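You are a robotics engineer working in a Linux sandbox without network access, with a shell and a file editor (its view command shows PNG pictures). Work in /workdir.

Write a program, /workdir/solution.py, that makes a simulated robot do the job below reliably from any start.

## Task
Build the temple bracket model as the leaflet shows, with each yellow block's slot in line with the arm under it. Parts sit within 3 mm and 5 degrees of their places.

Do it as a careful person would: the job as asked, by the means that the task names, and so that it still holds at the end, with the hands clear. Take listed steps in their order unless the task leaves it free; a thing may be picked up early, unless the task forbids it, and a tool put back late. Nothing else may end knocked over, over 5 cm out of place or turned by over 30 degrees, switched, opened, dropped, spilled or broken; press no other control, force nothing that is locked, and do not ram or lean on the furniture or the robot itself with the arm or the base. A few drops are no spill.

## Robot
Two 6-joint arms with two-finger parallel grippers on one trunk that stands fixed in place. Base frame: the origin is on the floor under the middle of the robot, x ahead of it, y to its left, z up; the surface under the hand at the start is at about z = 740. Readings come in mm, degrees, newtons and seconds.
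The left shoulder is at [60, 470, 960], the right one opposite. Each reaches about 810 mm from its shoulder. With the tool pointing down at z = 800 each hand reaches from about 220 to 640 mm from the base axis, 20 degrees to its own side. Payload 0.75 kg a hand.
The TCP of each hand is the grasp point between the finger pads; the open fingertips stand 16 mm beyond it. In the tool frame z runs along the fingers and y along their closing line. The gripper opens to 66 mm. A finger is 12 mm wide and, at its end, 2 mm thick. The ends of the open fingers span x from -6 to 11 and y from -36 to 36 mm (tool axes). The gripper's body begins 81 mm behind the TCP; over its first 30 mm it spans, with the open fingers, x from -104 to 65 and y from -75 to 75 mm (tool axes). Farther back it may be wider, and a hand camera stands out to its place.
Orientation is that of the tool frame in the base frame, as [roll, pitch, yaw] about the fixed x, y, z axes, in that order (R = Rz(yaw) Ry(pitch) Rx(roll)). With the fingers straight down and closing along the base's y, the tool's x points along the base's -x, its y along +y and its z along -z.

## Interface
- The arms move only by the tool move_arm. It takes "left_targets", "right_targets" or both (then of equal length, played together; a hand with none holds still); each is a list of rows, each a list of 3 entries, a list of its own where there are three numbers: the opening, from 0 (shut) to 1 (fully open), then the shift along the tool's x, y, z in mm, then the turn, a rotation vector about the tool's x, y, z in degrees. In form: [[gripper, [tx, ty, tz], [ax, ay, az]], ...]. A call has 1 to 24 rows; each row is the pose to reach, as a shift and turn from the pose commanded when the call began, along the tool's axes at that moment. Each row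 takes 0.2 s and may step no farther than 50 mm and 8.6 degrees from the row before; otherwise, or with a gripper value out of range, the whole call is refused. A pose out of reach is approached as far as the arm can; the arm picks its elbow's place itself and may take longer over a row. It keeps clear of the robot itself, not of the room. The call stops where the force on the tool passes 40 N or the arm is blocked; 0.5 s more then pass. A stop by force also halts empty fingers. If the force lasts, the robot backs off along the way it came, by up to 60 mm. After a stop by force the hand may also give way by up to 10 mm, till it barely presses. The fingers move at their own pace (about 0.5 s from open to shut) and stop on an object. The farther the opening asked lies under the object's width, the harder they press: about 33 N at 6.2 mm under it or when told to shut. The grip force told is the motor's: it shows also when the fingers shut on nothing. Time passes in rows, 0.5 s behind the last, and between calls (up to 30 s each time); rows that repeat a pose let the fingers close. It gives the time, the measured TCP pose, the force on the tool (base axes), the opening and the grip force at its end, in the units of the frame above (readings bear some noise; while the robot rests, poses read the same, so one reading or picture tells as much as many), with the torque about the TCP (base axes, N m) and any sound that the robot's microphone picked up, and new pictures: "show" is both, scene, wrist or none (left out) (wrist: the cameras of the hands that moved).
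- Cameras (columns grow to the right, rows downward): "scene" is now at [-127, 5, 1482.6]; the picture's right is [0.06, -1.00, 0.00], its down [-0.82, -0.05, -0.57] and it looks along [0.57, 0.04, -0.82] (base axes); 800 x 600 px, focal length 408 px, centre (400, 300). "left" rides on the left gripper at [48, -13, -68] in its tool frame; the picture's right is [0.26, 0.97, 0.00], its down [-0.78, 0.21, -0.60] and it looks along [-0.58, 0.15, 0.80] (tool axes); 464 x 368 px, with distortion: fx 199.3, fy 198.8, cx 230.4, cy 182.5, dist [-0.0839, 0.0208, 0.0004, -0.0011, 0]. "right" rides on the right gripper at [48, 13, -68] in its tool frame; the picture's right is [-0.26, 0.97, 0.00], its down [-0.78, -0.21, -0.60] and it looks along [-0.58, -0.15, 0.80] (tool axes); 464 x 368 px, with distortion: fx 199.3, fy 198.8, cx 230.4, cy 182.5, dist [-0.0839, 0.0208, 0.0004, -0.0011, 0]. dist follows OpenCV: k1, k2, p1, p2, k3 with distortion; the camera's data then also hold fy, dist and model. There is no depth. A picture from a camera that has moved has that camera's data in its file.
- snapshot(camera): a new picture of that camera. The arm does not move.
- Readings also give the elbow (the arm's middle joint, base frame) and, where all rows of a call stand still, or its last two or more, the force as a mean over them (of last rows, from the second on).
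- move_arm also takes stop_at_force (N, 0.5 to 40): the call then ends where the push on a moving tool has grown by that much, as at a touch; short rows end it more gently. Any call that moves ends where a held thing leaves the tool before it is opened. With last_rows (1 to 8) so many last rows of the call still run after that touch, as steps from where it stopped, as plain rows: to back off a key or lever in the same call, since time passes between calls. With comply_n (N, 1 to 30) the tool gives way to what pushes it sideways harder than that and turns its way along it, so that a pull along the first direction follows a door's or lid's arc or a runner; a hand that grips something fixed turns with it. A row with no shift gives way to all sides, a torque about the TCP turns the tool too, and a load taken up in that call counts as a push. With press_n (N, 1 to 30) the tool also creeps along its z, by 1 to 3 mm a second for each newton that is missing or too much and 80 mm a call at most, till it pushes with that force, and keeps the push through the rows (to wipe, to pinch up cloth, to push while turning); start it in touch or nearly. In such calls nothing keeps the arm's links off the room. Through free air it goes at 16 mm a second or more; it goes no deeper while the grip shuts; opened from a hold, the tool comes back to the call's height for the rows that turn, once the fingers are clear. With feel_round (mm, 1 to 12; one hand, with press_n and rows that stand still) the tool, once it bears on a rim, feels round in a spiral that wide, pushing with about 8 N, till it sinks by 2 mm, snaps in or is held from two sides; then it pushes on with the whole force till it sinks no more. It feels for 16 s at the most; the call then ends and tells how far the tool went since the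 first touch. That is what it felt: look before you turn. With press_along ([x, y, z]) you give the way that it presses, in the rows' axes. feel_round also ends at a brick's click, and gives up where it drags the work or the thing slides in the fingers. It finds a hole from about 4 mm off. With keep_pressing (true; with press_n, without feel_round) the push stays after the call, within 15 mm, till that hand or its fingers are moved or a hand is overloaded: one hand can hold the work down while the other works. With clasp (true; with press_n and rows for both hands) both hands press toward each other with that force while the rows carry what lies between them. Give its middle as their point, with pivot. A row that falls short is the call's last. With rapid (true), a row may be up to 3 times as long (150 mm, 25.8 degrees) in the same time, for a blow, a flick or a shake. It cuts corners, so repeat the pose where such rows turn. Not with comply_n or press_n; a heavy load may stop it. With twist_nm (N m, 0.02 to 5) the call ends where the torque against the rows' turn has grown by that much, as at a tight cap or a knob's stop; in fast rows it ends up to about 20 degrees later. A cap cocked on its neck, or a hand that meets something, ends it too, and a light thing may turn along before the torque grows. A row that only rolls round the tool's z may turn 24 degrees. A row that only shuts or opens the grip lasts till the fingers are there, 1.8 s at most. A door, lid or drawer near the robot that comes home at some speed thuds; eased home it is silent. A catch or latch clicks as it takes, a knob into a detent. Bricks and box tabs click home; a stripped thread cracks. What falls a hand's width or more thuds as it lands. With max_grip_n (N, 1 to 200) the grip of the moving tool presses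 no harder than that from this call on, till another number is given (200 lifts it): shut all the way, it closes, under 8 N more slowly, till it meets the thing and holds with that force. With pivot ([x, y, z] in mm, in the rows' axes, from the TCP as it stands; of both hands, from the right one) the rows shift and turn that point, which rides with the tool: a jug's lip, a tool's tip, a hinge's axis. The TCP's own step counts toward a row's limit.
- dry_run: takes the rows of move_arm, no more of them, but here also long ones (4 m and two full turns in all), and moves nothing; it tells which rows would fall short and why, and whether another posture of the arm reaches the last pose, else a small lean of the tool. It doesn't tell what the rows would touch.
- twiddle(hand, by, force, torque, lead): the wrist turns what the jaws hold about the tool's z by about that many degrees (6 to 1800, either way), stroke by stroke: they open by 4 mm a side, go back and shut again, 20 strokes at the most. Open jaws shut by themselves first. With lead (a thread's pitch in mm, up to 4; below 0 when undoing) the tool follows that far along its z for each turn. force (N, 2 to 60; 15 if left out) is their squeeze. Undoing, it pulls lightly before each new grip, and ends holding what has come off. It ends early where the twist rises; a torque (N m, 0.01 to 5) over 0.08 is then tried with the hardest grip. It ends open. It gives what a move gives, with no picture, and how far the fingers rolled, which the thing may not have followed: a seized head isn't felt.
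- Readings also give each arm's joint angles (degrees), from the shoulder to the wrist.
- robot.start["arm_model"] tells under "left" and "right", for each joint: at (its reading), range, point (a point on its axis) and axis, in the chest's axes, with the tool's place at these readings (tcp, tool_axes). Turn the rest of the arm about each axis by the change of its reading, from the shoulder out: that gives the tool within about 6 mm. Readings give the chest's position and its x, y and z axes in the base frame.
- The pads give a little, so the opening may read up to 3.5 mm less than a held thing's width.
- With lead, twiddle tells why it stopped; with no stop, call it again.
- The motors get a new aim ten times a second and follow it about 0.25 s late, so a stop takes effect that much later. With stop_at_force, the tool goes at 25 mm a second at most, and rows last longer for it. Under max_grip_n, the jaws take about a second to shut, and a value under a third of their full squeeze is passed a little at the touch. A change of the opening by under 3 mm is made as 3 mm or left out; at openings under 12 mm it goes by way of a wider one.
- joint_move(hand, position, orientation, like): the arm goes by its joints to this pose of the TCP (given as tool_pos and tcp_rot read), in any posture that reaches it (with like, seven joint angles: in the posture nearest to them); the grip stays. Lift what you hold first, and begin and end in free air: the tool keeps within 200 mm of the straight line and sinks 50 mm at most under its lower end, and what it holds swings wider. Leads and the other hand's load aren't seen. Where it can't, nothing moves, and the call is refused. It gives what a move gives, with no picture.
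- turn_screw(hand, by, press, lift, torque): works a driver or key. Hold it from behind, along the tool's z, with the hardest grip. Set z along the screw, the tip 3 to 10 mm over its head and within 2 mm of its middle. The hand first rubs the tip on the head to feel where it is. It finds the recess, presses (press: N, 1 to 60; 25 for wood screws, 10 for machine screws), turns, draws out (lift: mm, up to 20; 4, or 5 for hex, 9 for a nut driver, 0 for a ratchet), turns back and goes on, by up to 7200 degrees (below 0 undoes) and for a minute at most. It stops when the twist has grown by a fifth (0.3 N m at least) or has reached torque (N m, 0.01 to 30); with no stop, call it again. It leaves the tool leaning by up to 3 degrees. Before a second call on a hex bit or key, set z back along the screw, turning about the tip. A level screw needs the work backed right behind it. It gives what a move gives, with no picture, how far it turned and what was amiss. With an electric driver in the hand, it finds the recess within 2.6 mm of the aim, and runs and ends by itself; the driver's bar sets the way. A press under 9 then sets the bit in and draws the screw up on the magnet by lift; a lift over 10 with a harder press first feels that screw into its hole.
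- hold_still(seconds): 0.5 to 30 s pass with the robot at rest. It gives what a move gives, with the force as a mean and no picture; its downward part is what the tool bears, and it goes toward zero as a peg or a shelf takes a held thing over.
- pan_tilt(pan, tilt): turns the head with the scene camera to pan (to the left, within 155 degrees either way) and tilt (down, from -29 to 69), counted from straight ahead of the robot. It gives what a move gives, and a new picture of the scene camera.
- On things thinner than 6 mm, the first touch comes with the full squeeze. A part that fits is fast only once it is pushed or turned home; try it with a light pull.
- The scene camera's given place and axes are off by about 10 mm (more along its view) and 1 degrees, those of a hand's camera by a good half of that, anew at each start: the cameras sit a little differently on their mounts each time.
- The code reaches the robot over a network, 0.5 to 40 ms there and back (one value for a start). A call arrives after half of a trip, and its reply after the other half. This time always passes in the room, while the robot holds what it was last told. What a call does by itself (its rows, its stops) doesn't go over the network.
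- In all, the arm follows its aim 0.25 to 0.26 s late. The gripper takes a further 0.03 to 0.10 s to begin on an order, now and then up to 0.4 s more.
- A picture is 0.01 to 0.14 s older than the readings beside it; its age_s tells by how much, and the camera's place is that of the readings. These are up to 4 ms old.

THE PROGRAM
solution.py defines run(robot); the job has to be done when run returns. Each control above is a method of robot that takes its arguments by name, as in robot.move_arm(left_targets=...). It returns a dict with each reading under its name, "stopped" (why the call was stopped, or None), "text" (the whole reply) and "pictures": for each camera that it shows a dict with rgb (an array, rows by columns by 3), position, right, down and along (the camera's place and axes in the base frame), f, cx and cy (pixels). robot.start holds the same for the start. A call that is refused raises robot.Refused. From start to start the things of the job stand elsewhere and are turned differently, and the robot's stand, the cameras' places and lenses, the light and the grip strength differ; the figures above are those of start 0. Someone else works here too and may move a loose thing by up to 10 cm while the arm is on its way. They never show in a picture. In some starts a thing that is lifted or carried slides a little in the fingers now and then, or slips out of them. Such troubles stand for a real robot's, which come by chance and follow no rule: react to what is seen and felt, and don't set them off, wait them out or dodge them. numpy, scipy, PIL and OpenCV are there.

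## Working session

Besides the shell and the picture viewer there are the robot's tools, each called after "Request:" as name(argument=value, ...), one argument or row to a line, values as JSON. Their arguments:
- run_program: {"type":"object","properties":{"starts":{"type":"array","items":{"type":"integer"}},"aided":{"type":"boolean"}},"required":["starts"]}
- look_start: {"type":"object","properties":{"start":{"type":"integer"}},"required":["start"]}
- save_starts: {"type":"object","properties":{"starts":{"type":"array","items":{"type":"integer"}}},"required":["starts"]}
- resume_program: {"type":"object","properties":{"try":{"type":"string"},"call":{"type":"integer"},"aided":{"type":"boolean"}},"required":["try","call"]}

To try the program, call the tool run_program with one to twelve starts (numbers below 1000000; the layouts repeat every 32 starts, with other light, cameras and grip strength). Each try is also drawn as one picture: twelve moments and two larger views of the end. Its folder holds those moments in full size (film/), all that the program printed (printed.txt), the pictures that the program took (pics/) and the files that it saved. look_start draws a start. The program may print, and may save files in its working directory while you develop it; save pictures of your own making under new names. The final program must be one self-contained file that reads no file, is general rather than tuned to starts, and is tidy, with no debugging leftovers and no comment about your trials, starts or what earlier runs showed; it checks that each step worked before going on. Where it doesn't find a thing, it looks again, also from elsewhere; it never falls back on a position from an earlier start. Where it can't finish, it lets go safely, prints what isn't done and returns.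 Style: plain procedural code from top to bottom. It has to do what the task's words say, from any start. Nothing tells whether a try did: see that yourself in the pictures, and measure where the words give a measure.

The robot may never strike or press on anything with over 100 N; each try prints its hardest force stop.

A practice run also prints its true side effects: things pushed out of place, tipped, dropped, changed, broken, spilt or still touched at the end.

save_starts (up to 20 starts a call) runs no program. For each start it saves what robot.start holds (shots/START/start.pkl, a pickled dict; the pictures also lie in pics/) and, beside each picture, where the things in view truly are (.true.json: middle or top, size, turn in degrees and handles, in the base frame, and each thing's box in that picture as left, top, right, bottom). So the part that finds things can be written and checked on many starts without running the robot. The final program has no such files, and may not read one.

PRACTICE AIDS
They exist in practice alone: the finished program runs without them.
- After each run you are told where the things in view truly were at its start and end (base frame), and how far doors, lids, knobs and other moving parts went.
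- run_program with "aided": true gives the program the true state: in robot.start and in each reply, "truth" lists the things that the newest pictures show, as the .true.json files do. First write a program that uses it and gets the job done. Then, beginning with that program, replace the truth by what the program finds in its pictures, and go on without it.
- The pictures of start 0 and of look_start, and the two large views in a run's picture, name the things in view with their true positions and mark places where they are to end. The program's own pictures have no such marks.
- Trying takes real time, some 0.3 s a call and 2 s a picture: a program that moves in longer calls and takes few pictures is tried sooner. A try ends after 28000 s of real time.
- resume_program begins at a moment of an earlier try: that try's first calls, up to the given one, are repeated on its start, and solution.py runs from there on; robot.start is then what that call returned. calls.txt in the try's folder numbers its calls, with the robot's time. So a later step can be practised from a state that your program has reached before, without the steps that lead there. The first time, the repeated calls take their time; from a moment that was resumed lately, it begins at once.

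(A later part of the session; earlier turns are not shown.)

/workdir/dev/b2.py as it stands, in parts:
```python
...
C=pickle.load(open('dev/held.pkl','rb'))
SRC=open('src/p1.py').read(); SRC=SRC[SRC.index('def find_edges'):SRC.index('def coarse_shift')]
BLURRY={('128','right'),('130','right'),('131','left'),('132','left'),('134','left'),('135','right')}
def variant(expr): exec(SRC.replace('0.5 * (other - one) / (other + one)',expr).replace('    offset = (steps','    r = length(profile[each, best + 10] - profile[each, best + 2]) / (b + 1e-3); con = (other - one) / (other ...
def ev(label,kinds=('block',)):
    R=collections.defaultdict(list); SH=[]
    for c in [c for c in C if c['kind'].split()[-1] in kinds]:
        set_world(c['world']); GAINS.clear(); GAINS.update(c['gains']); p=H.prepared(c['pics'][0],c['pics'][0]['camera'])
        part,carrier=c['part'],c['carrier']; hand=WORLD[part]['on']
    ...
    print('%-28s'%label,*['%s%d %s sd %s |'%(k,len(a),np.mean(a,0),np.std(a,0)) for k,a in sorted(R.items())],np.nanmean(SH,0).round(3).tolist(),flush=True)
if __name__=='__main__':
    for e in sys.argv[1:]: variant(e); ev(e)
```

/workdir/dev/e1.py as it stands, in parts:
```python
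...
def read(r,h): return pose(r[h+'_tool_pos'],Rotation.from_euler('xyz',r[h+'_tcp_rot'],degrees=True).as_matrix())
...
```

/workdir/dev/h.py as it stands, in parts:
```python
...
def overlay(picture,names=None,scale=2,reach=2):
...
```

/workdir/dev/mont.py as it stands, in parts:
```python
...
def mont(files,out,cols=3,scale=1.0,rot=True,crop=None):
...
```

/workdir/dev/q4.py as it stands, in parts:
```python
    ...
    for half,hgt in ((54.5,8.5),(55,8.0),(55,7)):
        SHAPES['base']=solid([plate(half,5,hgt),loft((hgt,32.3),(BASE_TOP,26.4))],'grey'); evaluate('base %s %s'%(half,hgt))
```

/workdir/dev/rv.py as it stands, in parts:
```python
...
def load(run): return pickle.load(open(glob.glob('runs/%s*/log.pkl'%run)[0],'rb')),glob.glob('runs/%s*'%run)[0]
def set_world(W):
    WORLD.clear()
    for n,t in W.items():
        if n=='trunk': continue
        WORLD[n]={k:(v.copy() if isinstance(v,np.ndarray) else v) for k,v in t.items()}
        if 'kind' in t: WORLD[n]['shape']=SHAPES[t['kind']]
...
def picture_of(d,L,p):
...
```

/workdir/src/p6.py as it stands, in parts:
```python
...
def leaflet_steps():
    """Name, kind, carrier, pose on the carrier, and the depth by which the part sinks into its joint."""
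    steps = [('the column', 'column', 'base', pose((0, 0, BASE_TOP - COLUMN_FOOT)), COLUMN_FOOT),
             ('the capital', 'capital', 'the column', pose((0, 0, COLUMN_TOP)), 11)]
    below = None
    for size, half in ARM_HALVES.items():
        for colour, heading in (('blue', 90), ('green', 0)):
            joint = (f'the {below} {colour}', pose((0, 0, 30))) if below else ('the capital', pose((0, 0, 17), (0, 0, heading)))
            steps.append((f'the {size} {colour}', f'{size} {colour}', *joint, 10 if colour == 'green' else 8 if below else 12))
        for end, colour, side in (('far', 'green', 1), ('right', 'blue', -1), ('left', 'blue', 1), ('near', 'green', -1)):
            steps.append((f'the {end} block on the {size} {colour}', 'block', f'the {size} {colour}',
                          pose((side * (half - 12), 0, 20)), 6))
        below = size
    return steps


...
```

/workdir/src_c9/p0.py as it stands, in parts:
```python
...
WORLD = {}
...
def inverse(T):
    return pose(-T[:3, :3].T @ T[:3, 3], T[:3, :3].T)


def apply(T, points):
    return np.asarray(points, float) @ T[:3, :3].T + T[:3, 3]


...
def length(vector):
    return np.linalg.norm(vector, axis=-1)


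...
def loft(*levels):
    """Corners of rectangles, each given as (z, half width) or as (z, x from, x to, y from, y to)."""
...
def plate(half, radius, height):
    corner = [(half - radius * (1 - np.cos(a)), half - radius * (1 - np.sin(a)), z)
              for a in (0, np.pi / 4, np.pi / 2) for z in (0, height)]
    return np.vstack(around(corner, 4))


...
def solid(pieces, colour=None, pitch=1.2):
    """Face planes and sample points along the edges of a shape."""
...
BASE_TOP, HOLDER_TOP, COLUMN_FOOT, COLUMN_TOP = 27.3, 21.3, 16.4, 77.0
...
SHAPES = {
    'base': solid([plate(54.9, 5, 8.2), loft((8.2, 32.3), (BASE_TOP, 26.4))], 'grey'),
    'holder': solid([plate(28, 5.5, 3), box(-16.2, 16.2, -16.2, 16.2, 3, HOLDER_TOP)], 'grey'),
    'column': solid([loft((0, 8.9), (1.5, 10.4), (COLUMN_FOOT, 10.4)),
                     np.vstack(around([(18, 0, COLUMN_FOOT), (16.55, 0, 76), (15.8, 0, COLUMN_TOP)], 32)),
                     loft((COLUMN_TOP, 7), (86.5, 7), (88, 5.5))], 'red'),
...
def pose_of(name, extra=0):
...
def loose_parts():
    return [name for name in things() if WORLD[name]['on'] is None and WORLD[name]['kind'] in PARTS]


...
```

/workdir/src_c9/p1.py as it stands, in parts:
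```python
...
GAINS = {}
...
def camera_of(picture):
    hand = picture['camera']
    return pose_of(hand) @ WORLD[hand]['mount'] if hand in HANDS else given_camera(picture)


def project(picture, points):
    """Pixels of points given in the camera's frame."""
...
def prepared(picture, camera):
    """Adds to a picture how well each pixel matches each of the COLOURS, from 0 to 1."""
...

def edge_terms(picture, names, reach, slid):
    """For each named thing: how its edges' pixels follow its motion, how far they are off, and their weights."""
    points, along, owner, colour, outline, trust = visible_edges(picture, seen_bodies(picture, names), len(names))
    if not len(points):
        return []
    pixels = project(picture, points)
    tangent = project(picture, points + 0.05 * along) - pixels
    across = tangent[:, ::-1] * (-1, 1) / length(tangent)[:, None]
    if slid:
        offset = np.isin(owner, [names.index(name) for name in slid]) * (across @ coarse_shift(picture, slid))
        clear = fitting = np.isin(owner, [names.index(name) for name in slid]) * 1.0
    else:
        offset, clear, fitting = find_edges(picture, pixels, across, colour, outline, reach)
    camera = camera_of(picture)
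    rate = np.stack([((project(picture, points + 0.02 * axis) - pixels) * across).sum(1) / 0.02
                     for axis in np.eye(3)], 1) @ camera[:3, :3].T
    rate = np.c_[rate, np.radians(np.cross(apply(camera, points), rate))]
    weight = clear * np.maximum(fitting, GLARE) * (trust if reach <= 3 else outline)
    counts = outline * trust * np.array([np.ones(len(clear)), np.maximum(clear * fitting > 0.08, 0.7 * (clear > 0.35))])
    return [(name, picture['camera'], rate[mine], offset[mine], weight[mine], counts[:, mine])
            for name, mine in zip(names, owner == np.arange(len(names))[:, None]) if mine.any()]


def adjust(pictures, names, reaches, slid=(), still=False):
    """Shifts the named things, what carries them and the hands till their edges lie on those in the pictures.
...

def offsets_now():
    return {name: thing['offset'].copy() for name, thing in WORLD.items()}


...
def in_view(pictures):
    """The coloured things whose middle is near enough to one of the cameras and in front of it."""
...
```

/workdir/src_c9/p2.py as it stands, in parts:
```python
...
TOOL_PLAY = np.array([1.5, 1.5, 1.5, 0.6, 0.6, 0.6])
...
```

View /workdir/pics/a.png

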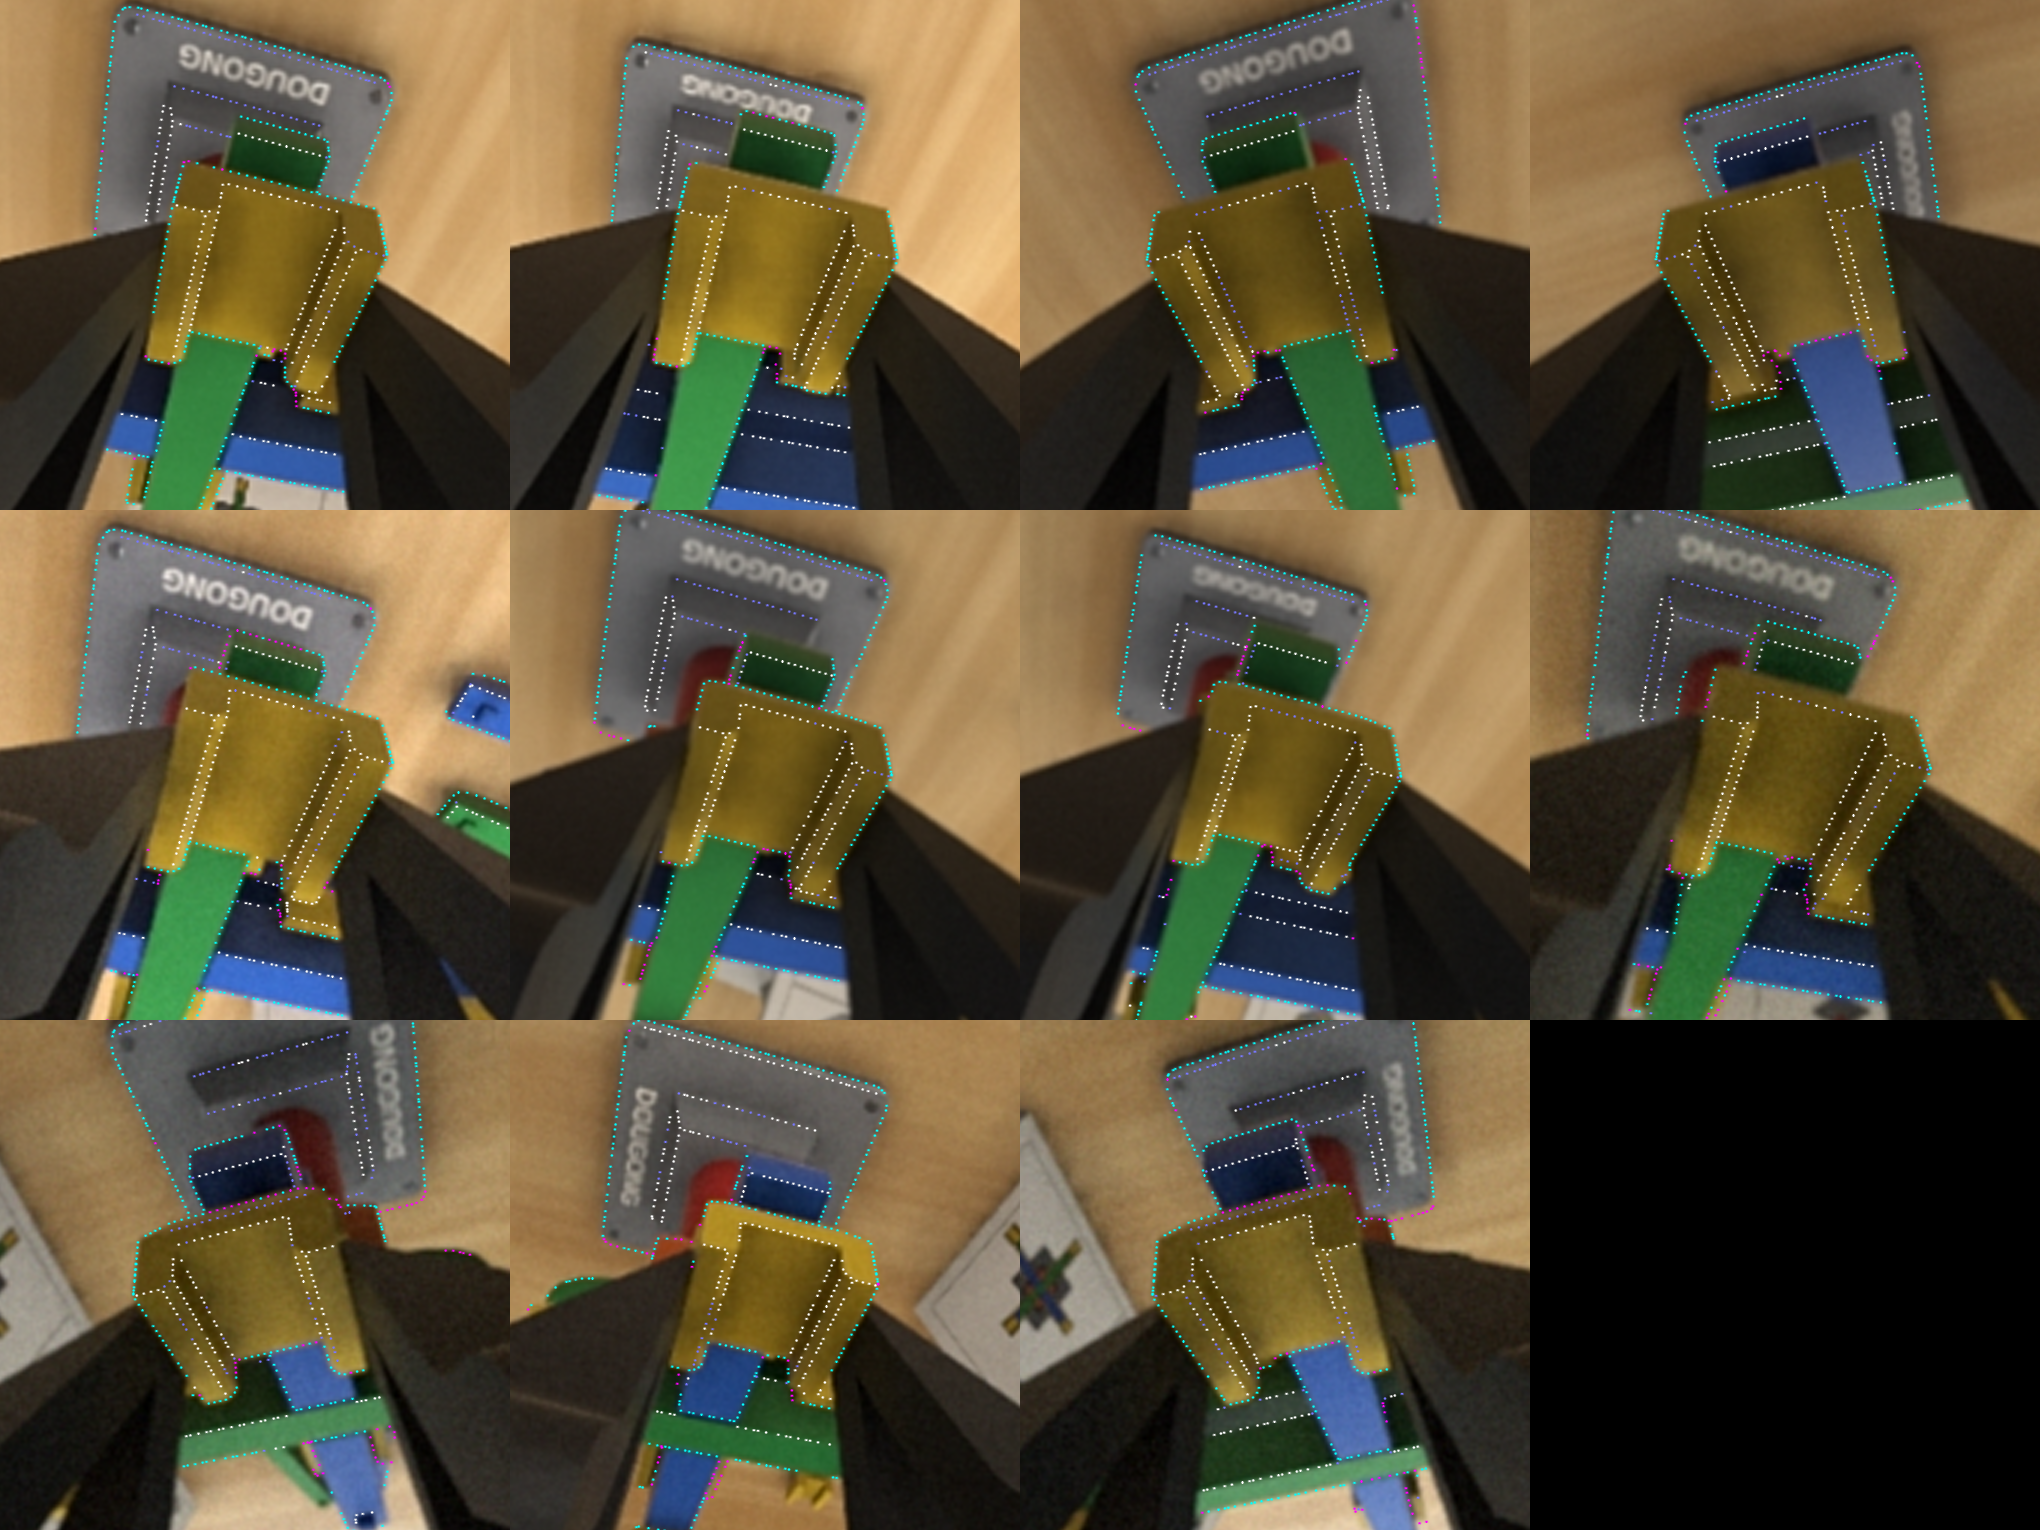

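```bash
cd /workdir && cat > dev/b4.py <<'EOF'
from b2 import *
R=[]
for c in [c for c in C if c['kind']=='block']:
    GAINS.clear(); GAINS.update(c['gains']); set_world(c['world']); p=prepared(c['pics'][0],c['pics'][0]['camera'])
    part,carrier=c['part'],c['carrier']; hand=WORLD[part]['on']
    def err():
        m=apply(pose_of(part),(0,0,9)); return c['true']-(m-apply(pose_of(carrier),(0,0,13))),m
    e,m=err(); v=m-camera_of(p)[:3,3]; v/=length(v); out=(m-pose_of('base')[:3,3])*(1,1,0)
    row=[e@v,WORLD[hand]['error'][9:12]@(pose_of(hand)[:3,:3].T@v)]; cam0=camera_of(p)[:3,3]; nb=0
    for drop in ((),('base',),'only'):
        set_world(c['world'])
        WORLD[hand]['error'][9:12]+=pose_of(hand)[:3,:3].T@v*(e@v)
        WORLD[hand]['doubt']=WORLD[hand]['doubt']+np.diag(np.r_[np.zeros(9),(2*TOOL_PLAY)**2])
        names=[n for n in in_view([p]) if n not in loose_parts() and (n not in drop if drop!='only' else n in(part,carrier))]
        for _ in range(2): rep=H.adjust([p],names,(3,2))[0]
        row.append(err()[0]@v); nb=nb or rep.get('base',{}).get('expected',0)
    R.append([out@v<0,nb,v[2],'short' not in carrier,(c['run'][9:],hand) in BLURRY]+row)
    if abs(e@v)>1.9: print(c['run'],p['call'],np.array(row))
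R=np.array(R)
for lab,m in (('base seen',R[:,1]>40),('not',R[:,1]<=40)):
    for b in (0,1): k=m&(R[:,4]==b); print(lab,b,k.sum(),R[k,5:].mean(0),R[k,5:].std(0))
EOF
python3 dev/b4.py
```

```text
030_start128 675 [ 2.04 -0.62  2.31  0.72  0.35]
030_start128 963 [ 2.7  -0.52  2.48 -0.08 -0.75]
030_start130 706 [ 1.98 -0.45  2.05  1.31  0.38]
030_start130 894 [ 2.6  -0.46  2.64  1.55  0.93]
030_start131 681 [ 2.   -0.49  2.13  0.83 -0.11]
030_start132 774 [ 3.01 -0.8   3.52  1.27 -0.16]
030_start132 1110 [ 3.67 -1.03  3.91  1.36 -0.28]
030_start134 773 [ 2.43 -0.47  2.16  0.97  0.18]
030_start135 842 [2.11 0.12 0.64 1.24 1.08]
030_start135 889 [ 2.43 -0.15  2.61  1.04  1.1 ]
030_start135 1128 [ 3.36 -0.56  1.08  1.52  0.72]
base seen 0 28 [ 0.6  -0.08  0.68  0.41  0.19] [0.82 0.29 0.81 0.55 0.66]
base seen 1 20 [ 1.54 -0.3   1.5   0.96  0.46] [1.01 0.31 1.01 0.49 0.49]
not 0 16 [-0.03  0.03 -0.04 -0.07 -0.06] [0.43 0.14 0.41 0.36 0.32]
not 1 13 [0.   0.03 0.04 0.04 0.2 ] [0.41 0.17 0.43 0.43 0.42]
```

```bash
cd /workdir && cat > dev/b5.py <<'EOF'
from b2 import *
S=open('src/p1.py').read(); ET=S[S.index('def edge_terms'):S.index('def offsets_now')]
def var(*pairs):
    s=ET
    for a,b in pairs: assert a in s,a; s=s.replace(a,b)
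    exec(s,H.__dict__)
def ev(label,prep=lambda:0):
    R=[]
    for c in [c for c in C if c['kind']=='block']:
        GAINS.clear(); GAINS.update(c['gains']); set_world(c['world']); p=H.prepared(c['pics'][0],c['pics'][0]['camera'])
        part,carrier=c['part'],c['carrier']; hand=WORLD[part]['on']
        def err():
            m=apply(pose_of(part),(0,0,9)); return c['true']-(m-apply(pose_of(carrier),(0,0,13))),m
        e,m=err(); v=m-camera_of(p)[:3,3]; v/=length(v); h=v*(1,1,0); h/=length(h)
        WORLD[hand]['error'][9:12]+=pose_of(hand)[:3,:3].T@v*(e@v)*.5
        WORLD[hand]['doubt']=WORLD[hand]['doubt']+np.diag(np.r_[np.zeros(9),(3*TOOL_PLAY)**2]); prep()
        names=[n for n in in_view([p]) if n not in loose_parts()]
        for _ in range(2): rep=H.adjust([p],names,(3,2))[0]
        e=err()[0]; R.append([rep.get('base',{}).get('expected',0)>40,(c['run'][9:],hand) in BLURRY,e@v,e@h])
    R=np.array(R)
    print('%-16s'%label,*['%s%s %s sd %s |'%('-b'[a],'SB'[b],R[k,2:].mean(0),R[k,2:].std(0)) for a in(1,0) for b in(0,1) for k in[(R[:,0]==a)&(R[:,1]==b)]],'max',abs(R[:,2:]).max(0),flush=True)
W="(trust if reach <= 3 else outline)\n"
def colz(s):
    def f(): WORLD['the column']['doubt'][2,2]=s*s
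    return f
if __name__=='__main__':
  if sys.argv[1]=='a':
    ev('plain'); ev('colz3',colz(3)); ev('colz.1',colz(.1))
    var((W,W[:-1]+" * np.minimum(1,150/length(points))**2\n")); ev('far2')
    var((W,W[:-1]+" * np.minimum(1,130/length(points))**3\n")); ev('far3')
  else:
    for half,hgt in((54.4,8.2),(55.4,8.2),(55,6),(55,10)):
        SHAPES['base']=solid([plate(half,5,hgt),loft((hgt,32.3),(BASE_TOP,26.4))],'grey'); ev('base %s %s'%(half,hgt))
    SHAPES['base']=solid([plate(54.9,5,8.2),loft((8.2,32.3),(BASE_TOP,26.4))],'grey'); b=SHAPES['base']; b['rank'][abs(b['points'][:,:2]).max(1)<40]=np.inf; ev('no plinth')
EOF
(OMP_NUM_THREADS=1 python3 dev/b5.py a > /tmp/a.txt &  OMP_NUM_THREADS=1 python3 dev/b5.py b > /tmp/b.txt; wait); cat /tmp/a.txt /tmp/b.txt
```

```text
plain            bS [0.68 0.14] sd [0.89 0.55] | bB [1.81 0.85] sd [1.18 0.61] | -S [-0.04 -0.11] sd [0.45 0.4 ] | -B [0.05 0.  ] sd [0.49 0.58] | max [4.52 2.35]
colz3            bS [0.71 0.19] sd [0.89 0.56] | bB [1.8  0.87] sd [1.17 0.61] | -S [-0.04 -0.11] sd [0.45 0.4 ] | -B [ 0.05 -0.  ] sd [0.49 0.59] | max [4.45 2.31]
colz.1           bS [0.67 0.13] sd [0.9  0.55] | bB [1.79 0.84] sd [1.22 0.63] | -S [-0.04 -0.11] sd [0.45 0.4 ] | -B [0.05 0.  ] sd [0.49 0.58] | max [4.54 2.37]
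far2             bS [0.72 0.15] sd [0.9  0.57] | bB [1.76 0.8 ] sd [1.17 0.61] | -S [-0.04 -0.12] sd [0.45 0.39] | -B [ 0.04 -0.  ] sd [0.48 0.58] | max [4.09 2.43]
far3             bS [0.64 0.14] sd [0.84 0.6 ] | bB [1.47 0.7 ] sd [0.98 0.48] | -S [-0.05 -0.12] sd [0.45 0.39] | -B [ 0.02 -0.01] sd [0.46 0.57] | max [3.55 1.77]
base 54.4 8.2    bS [ 0.38 -0.08] sd [0.78 0.55] | bB [1.45 0.67] sd [1.15 0.65] | -S [-0.05 -0.11] sd [0.42 0.4 ] | -B [0.05 0.  ] sd [0.49 0.59] | max [3.99 2.24]
base 55.4 8.2    bS [1.06 0.39] sd [1.  0.6] | bB [2.13 1.03] sd [1.33 0.62] | -S [-0.01 -0.11] sd [0.53 0.4 ] | -B [0.06 0.02] sd [0.49 0.56] | max [4.76 2.41]
base 55 6        bS [ 0.42 -0.17] sd [0.74 0.54] | bB [1.13 0.51] sd [0.79 0.55] | -S [-0.02 -0.11] sd [0.49 0.4 ] | -B [0.06 0.01] sd [0.49 0.57] | max [2.76 1.65]
base 55 10       bS [0.96 0.36] sd [0.87 0.58] | bB [2.01 1.04] sd [1.22 0.57] | -S [-0.03 -0.11] sd [0.48 0.4 ] | -B [0.06 0.01] sd [0.49 0.57] | max [4.34 2.39]
no plinth        bS [0.67 0.09] sd [0.91 0.58] | bB [1.76 0.81] sd [1.19 0.61] | -S [-0.04 -0.12] sd [0.45 0.4 ] | -B [0.06 0.01] sd [0.49 0.57] | max [4.54 2.35]
```

```bash
cd /workdir && cat > dev/b6.py <<'EOF'
from rv import *
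best=[]
for run,hand in (('030_start132','right'),('030_start133','right'),('030_start136','right'),('030_start129','left')):
    L,d=load(run); c=[]
    for l in L:
        if l[0]=='look' and l[1][0]['camera']==hand and l[5].get('base',{}).get('expected',0)>100:
            set_world(l[3]); C=(inverse(pose_of('base'))@camera_of(l[1][0]))[:3,3]; c.append((length(C)+C[2],l,C))
    s,l,C=min(c,key=first); set_world(l[3]); p=picture_of(d,L,l[1][0]); print(run,p['call'],C)
    u,w=project(p,apply(inverse(camera_of(p))@pose_of('base'),(0,0,5))).astype(int); u=np.clip(u,110,354); w=np.clip(w,90,278)
    best.append(overlay(p,['base'],scale=4)[(w-90)*4:(w+90)*4,(u-110)*4:(u+110)*4])
mont(best,'pics/a.png',2,1,False)
EOF
python3 dev/b6.py
```

```text
030_start132 234 [-102.45 -131.09   55.81]
030_start133 247 [-131.63 -116.98   58.89]
030_start136 189 [ 63.15 -93.02 107.1 ]
030_start129 62 [-78.3  -10.35 136.57]
```

View /workdir/pics/a.png

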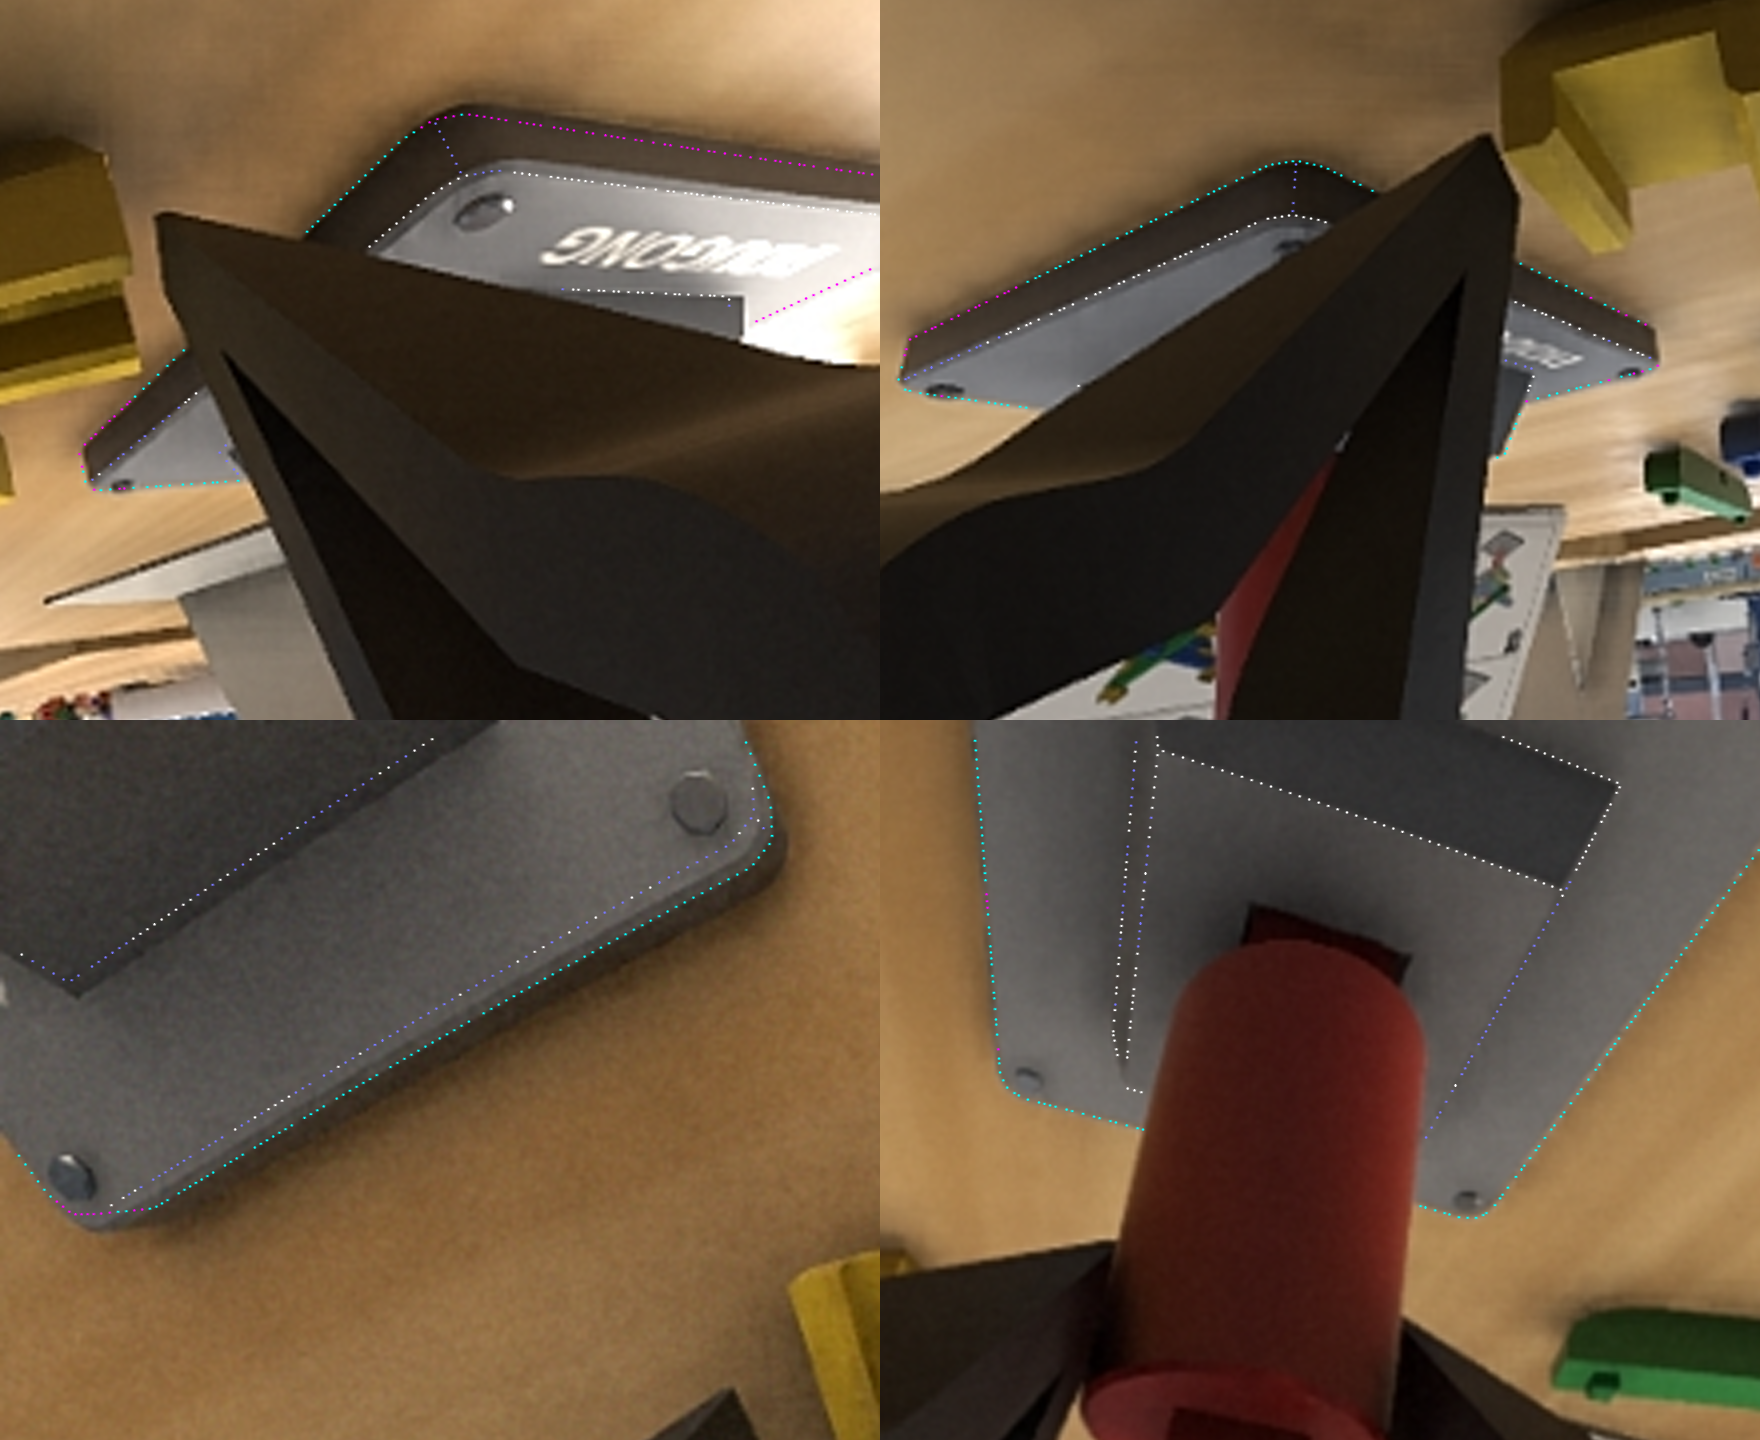

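```bash
cd /workdir && cat > dev/b7.py <<'EOF'
from b5 import *
import b2
def base(half,hgt,lo=0,nobottom=0):
    pl=plate(half,5,hgt-lo)+(0,0,lo)
    b=SHAPES['base']=solid([pl,loft((hgt,32.3+(8.2-hgt)*.31),(BASE_TOP,26.4))],'grey')
    if nobottom: b['rank'][b['points'][:,2]<lo+.1]+=nobottom
if sys.argv[1]=='a':
    base(54.9,8.2,0,.5); ev('nobottom>200')
    base(54.8,7.5,0,.5); ev('54.8 7.5 nb')
    b2.variant("1.4*(rm-1)*con"); ev('+spill')
    var((W,W[:-1]+" * np.minimum(1,150/length(points))**2\n")); ev('+far2')
else:
    base(54.8,7.5); ev('54.8 7.5')
    base(54.8,7.5,2); ev('54.8 7.5 lo2')
    base(54.8,7); ev('54.8 7')
    b2.variant("1.4*(rm-1)*con"); ev('+spill')
EOF
(OMP_NUM_THREADS=1 python3 dev/b7.py a > /tmp/a.txt &  OMP_NUM_THREADS=1 python3 dev/b7.py b > /tmp/b.txt; wait); cat /tmp/a.txt /tmp/b.txt
```

```text
nobottom>200     bS [0.63 0.17] sd [0.71 0.59] | bB [1.1  0.63] sd [0.63 0.52] | -S [ 0.06 -0.09] sd [0.59 0.4 ] | -B [0.12 0.07] sd [0.53 0.61] | max [2.33 1.59]
54.8 7.5 nb      bS [0.5  0.02] sd [0.77 0.59] | bB [1.13 0.58] sd [0.74 0.56] | -S [ 0.12 -0.1 ] sd [0.63 0.41] | -B [0.2  0.07] sd [0.58 0.59] | max [2.47 1.61]
+spill           bS [ 0.42 -0.04] sd [0.77 0.57] | bB [0.79 0.33] sd [0.73 0.54] | -S [ 0.02 -0.2 ] sd [0.67 0.42] | -B [-0.16 -0.2 ] sd [0.59 0.58] | max [2.05 1.31]
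+far2            bS [ 0.42 -0.01] sd [0.77 0.59] | bB [0.71 0.28] sd [0.6  0.43] | -S [-0.03 -0.22] sd [0.6 0.4] | -B [-0.16 -0.19] sd [0.63 0.6 ] | max [2.   1.31]
54.8 7.5         bS [ 0.52 -0.01] sd [0.81 0.55] | bB [1.62 0.73] sd [1.17 0.66] | -S [-0.02 -0.1 ] sd [0.49 0.41] | -B [0.06 0.01] sd [0.49 0.58] | max [4.42 2.34]
54.8 7.5 lo2     bS [0.61 0.03] sd [0.81 0.59] | bB [1.23 0.62] sd [0.74 0.57] | -S [-0.02 -0.1 ] sd [0.5  0.41] | -B [0.05 0.  ] sd [0.49 0.59] | max [2.5  1.81]
54.8 7           bS [ 0.43 -0.09] sd [0.75 0.54] | bB [1.26 0.59] sd [0.9  0.64] | -S [-0.03 -0.11] sd [0.48 0.4 ] | -B [0.06 0.  ] sd [0.49 0.59] | max [3.79 2.31]
+spill           bS [ 0.35 -0.16] sd [0.74 0.53] | bB [0.94 0.36] sd [0.96 0.7 ] | -S [-0.13 -0.2 ] sd [0.52 0.42] | -B [-0.33 -0.28] sd [0.43 0.55] | max [3.9 2.4]
```

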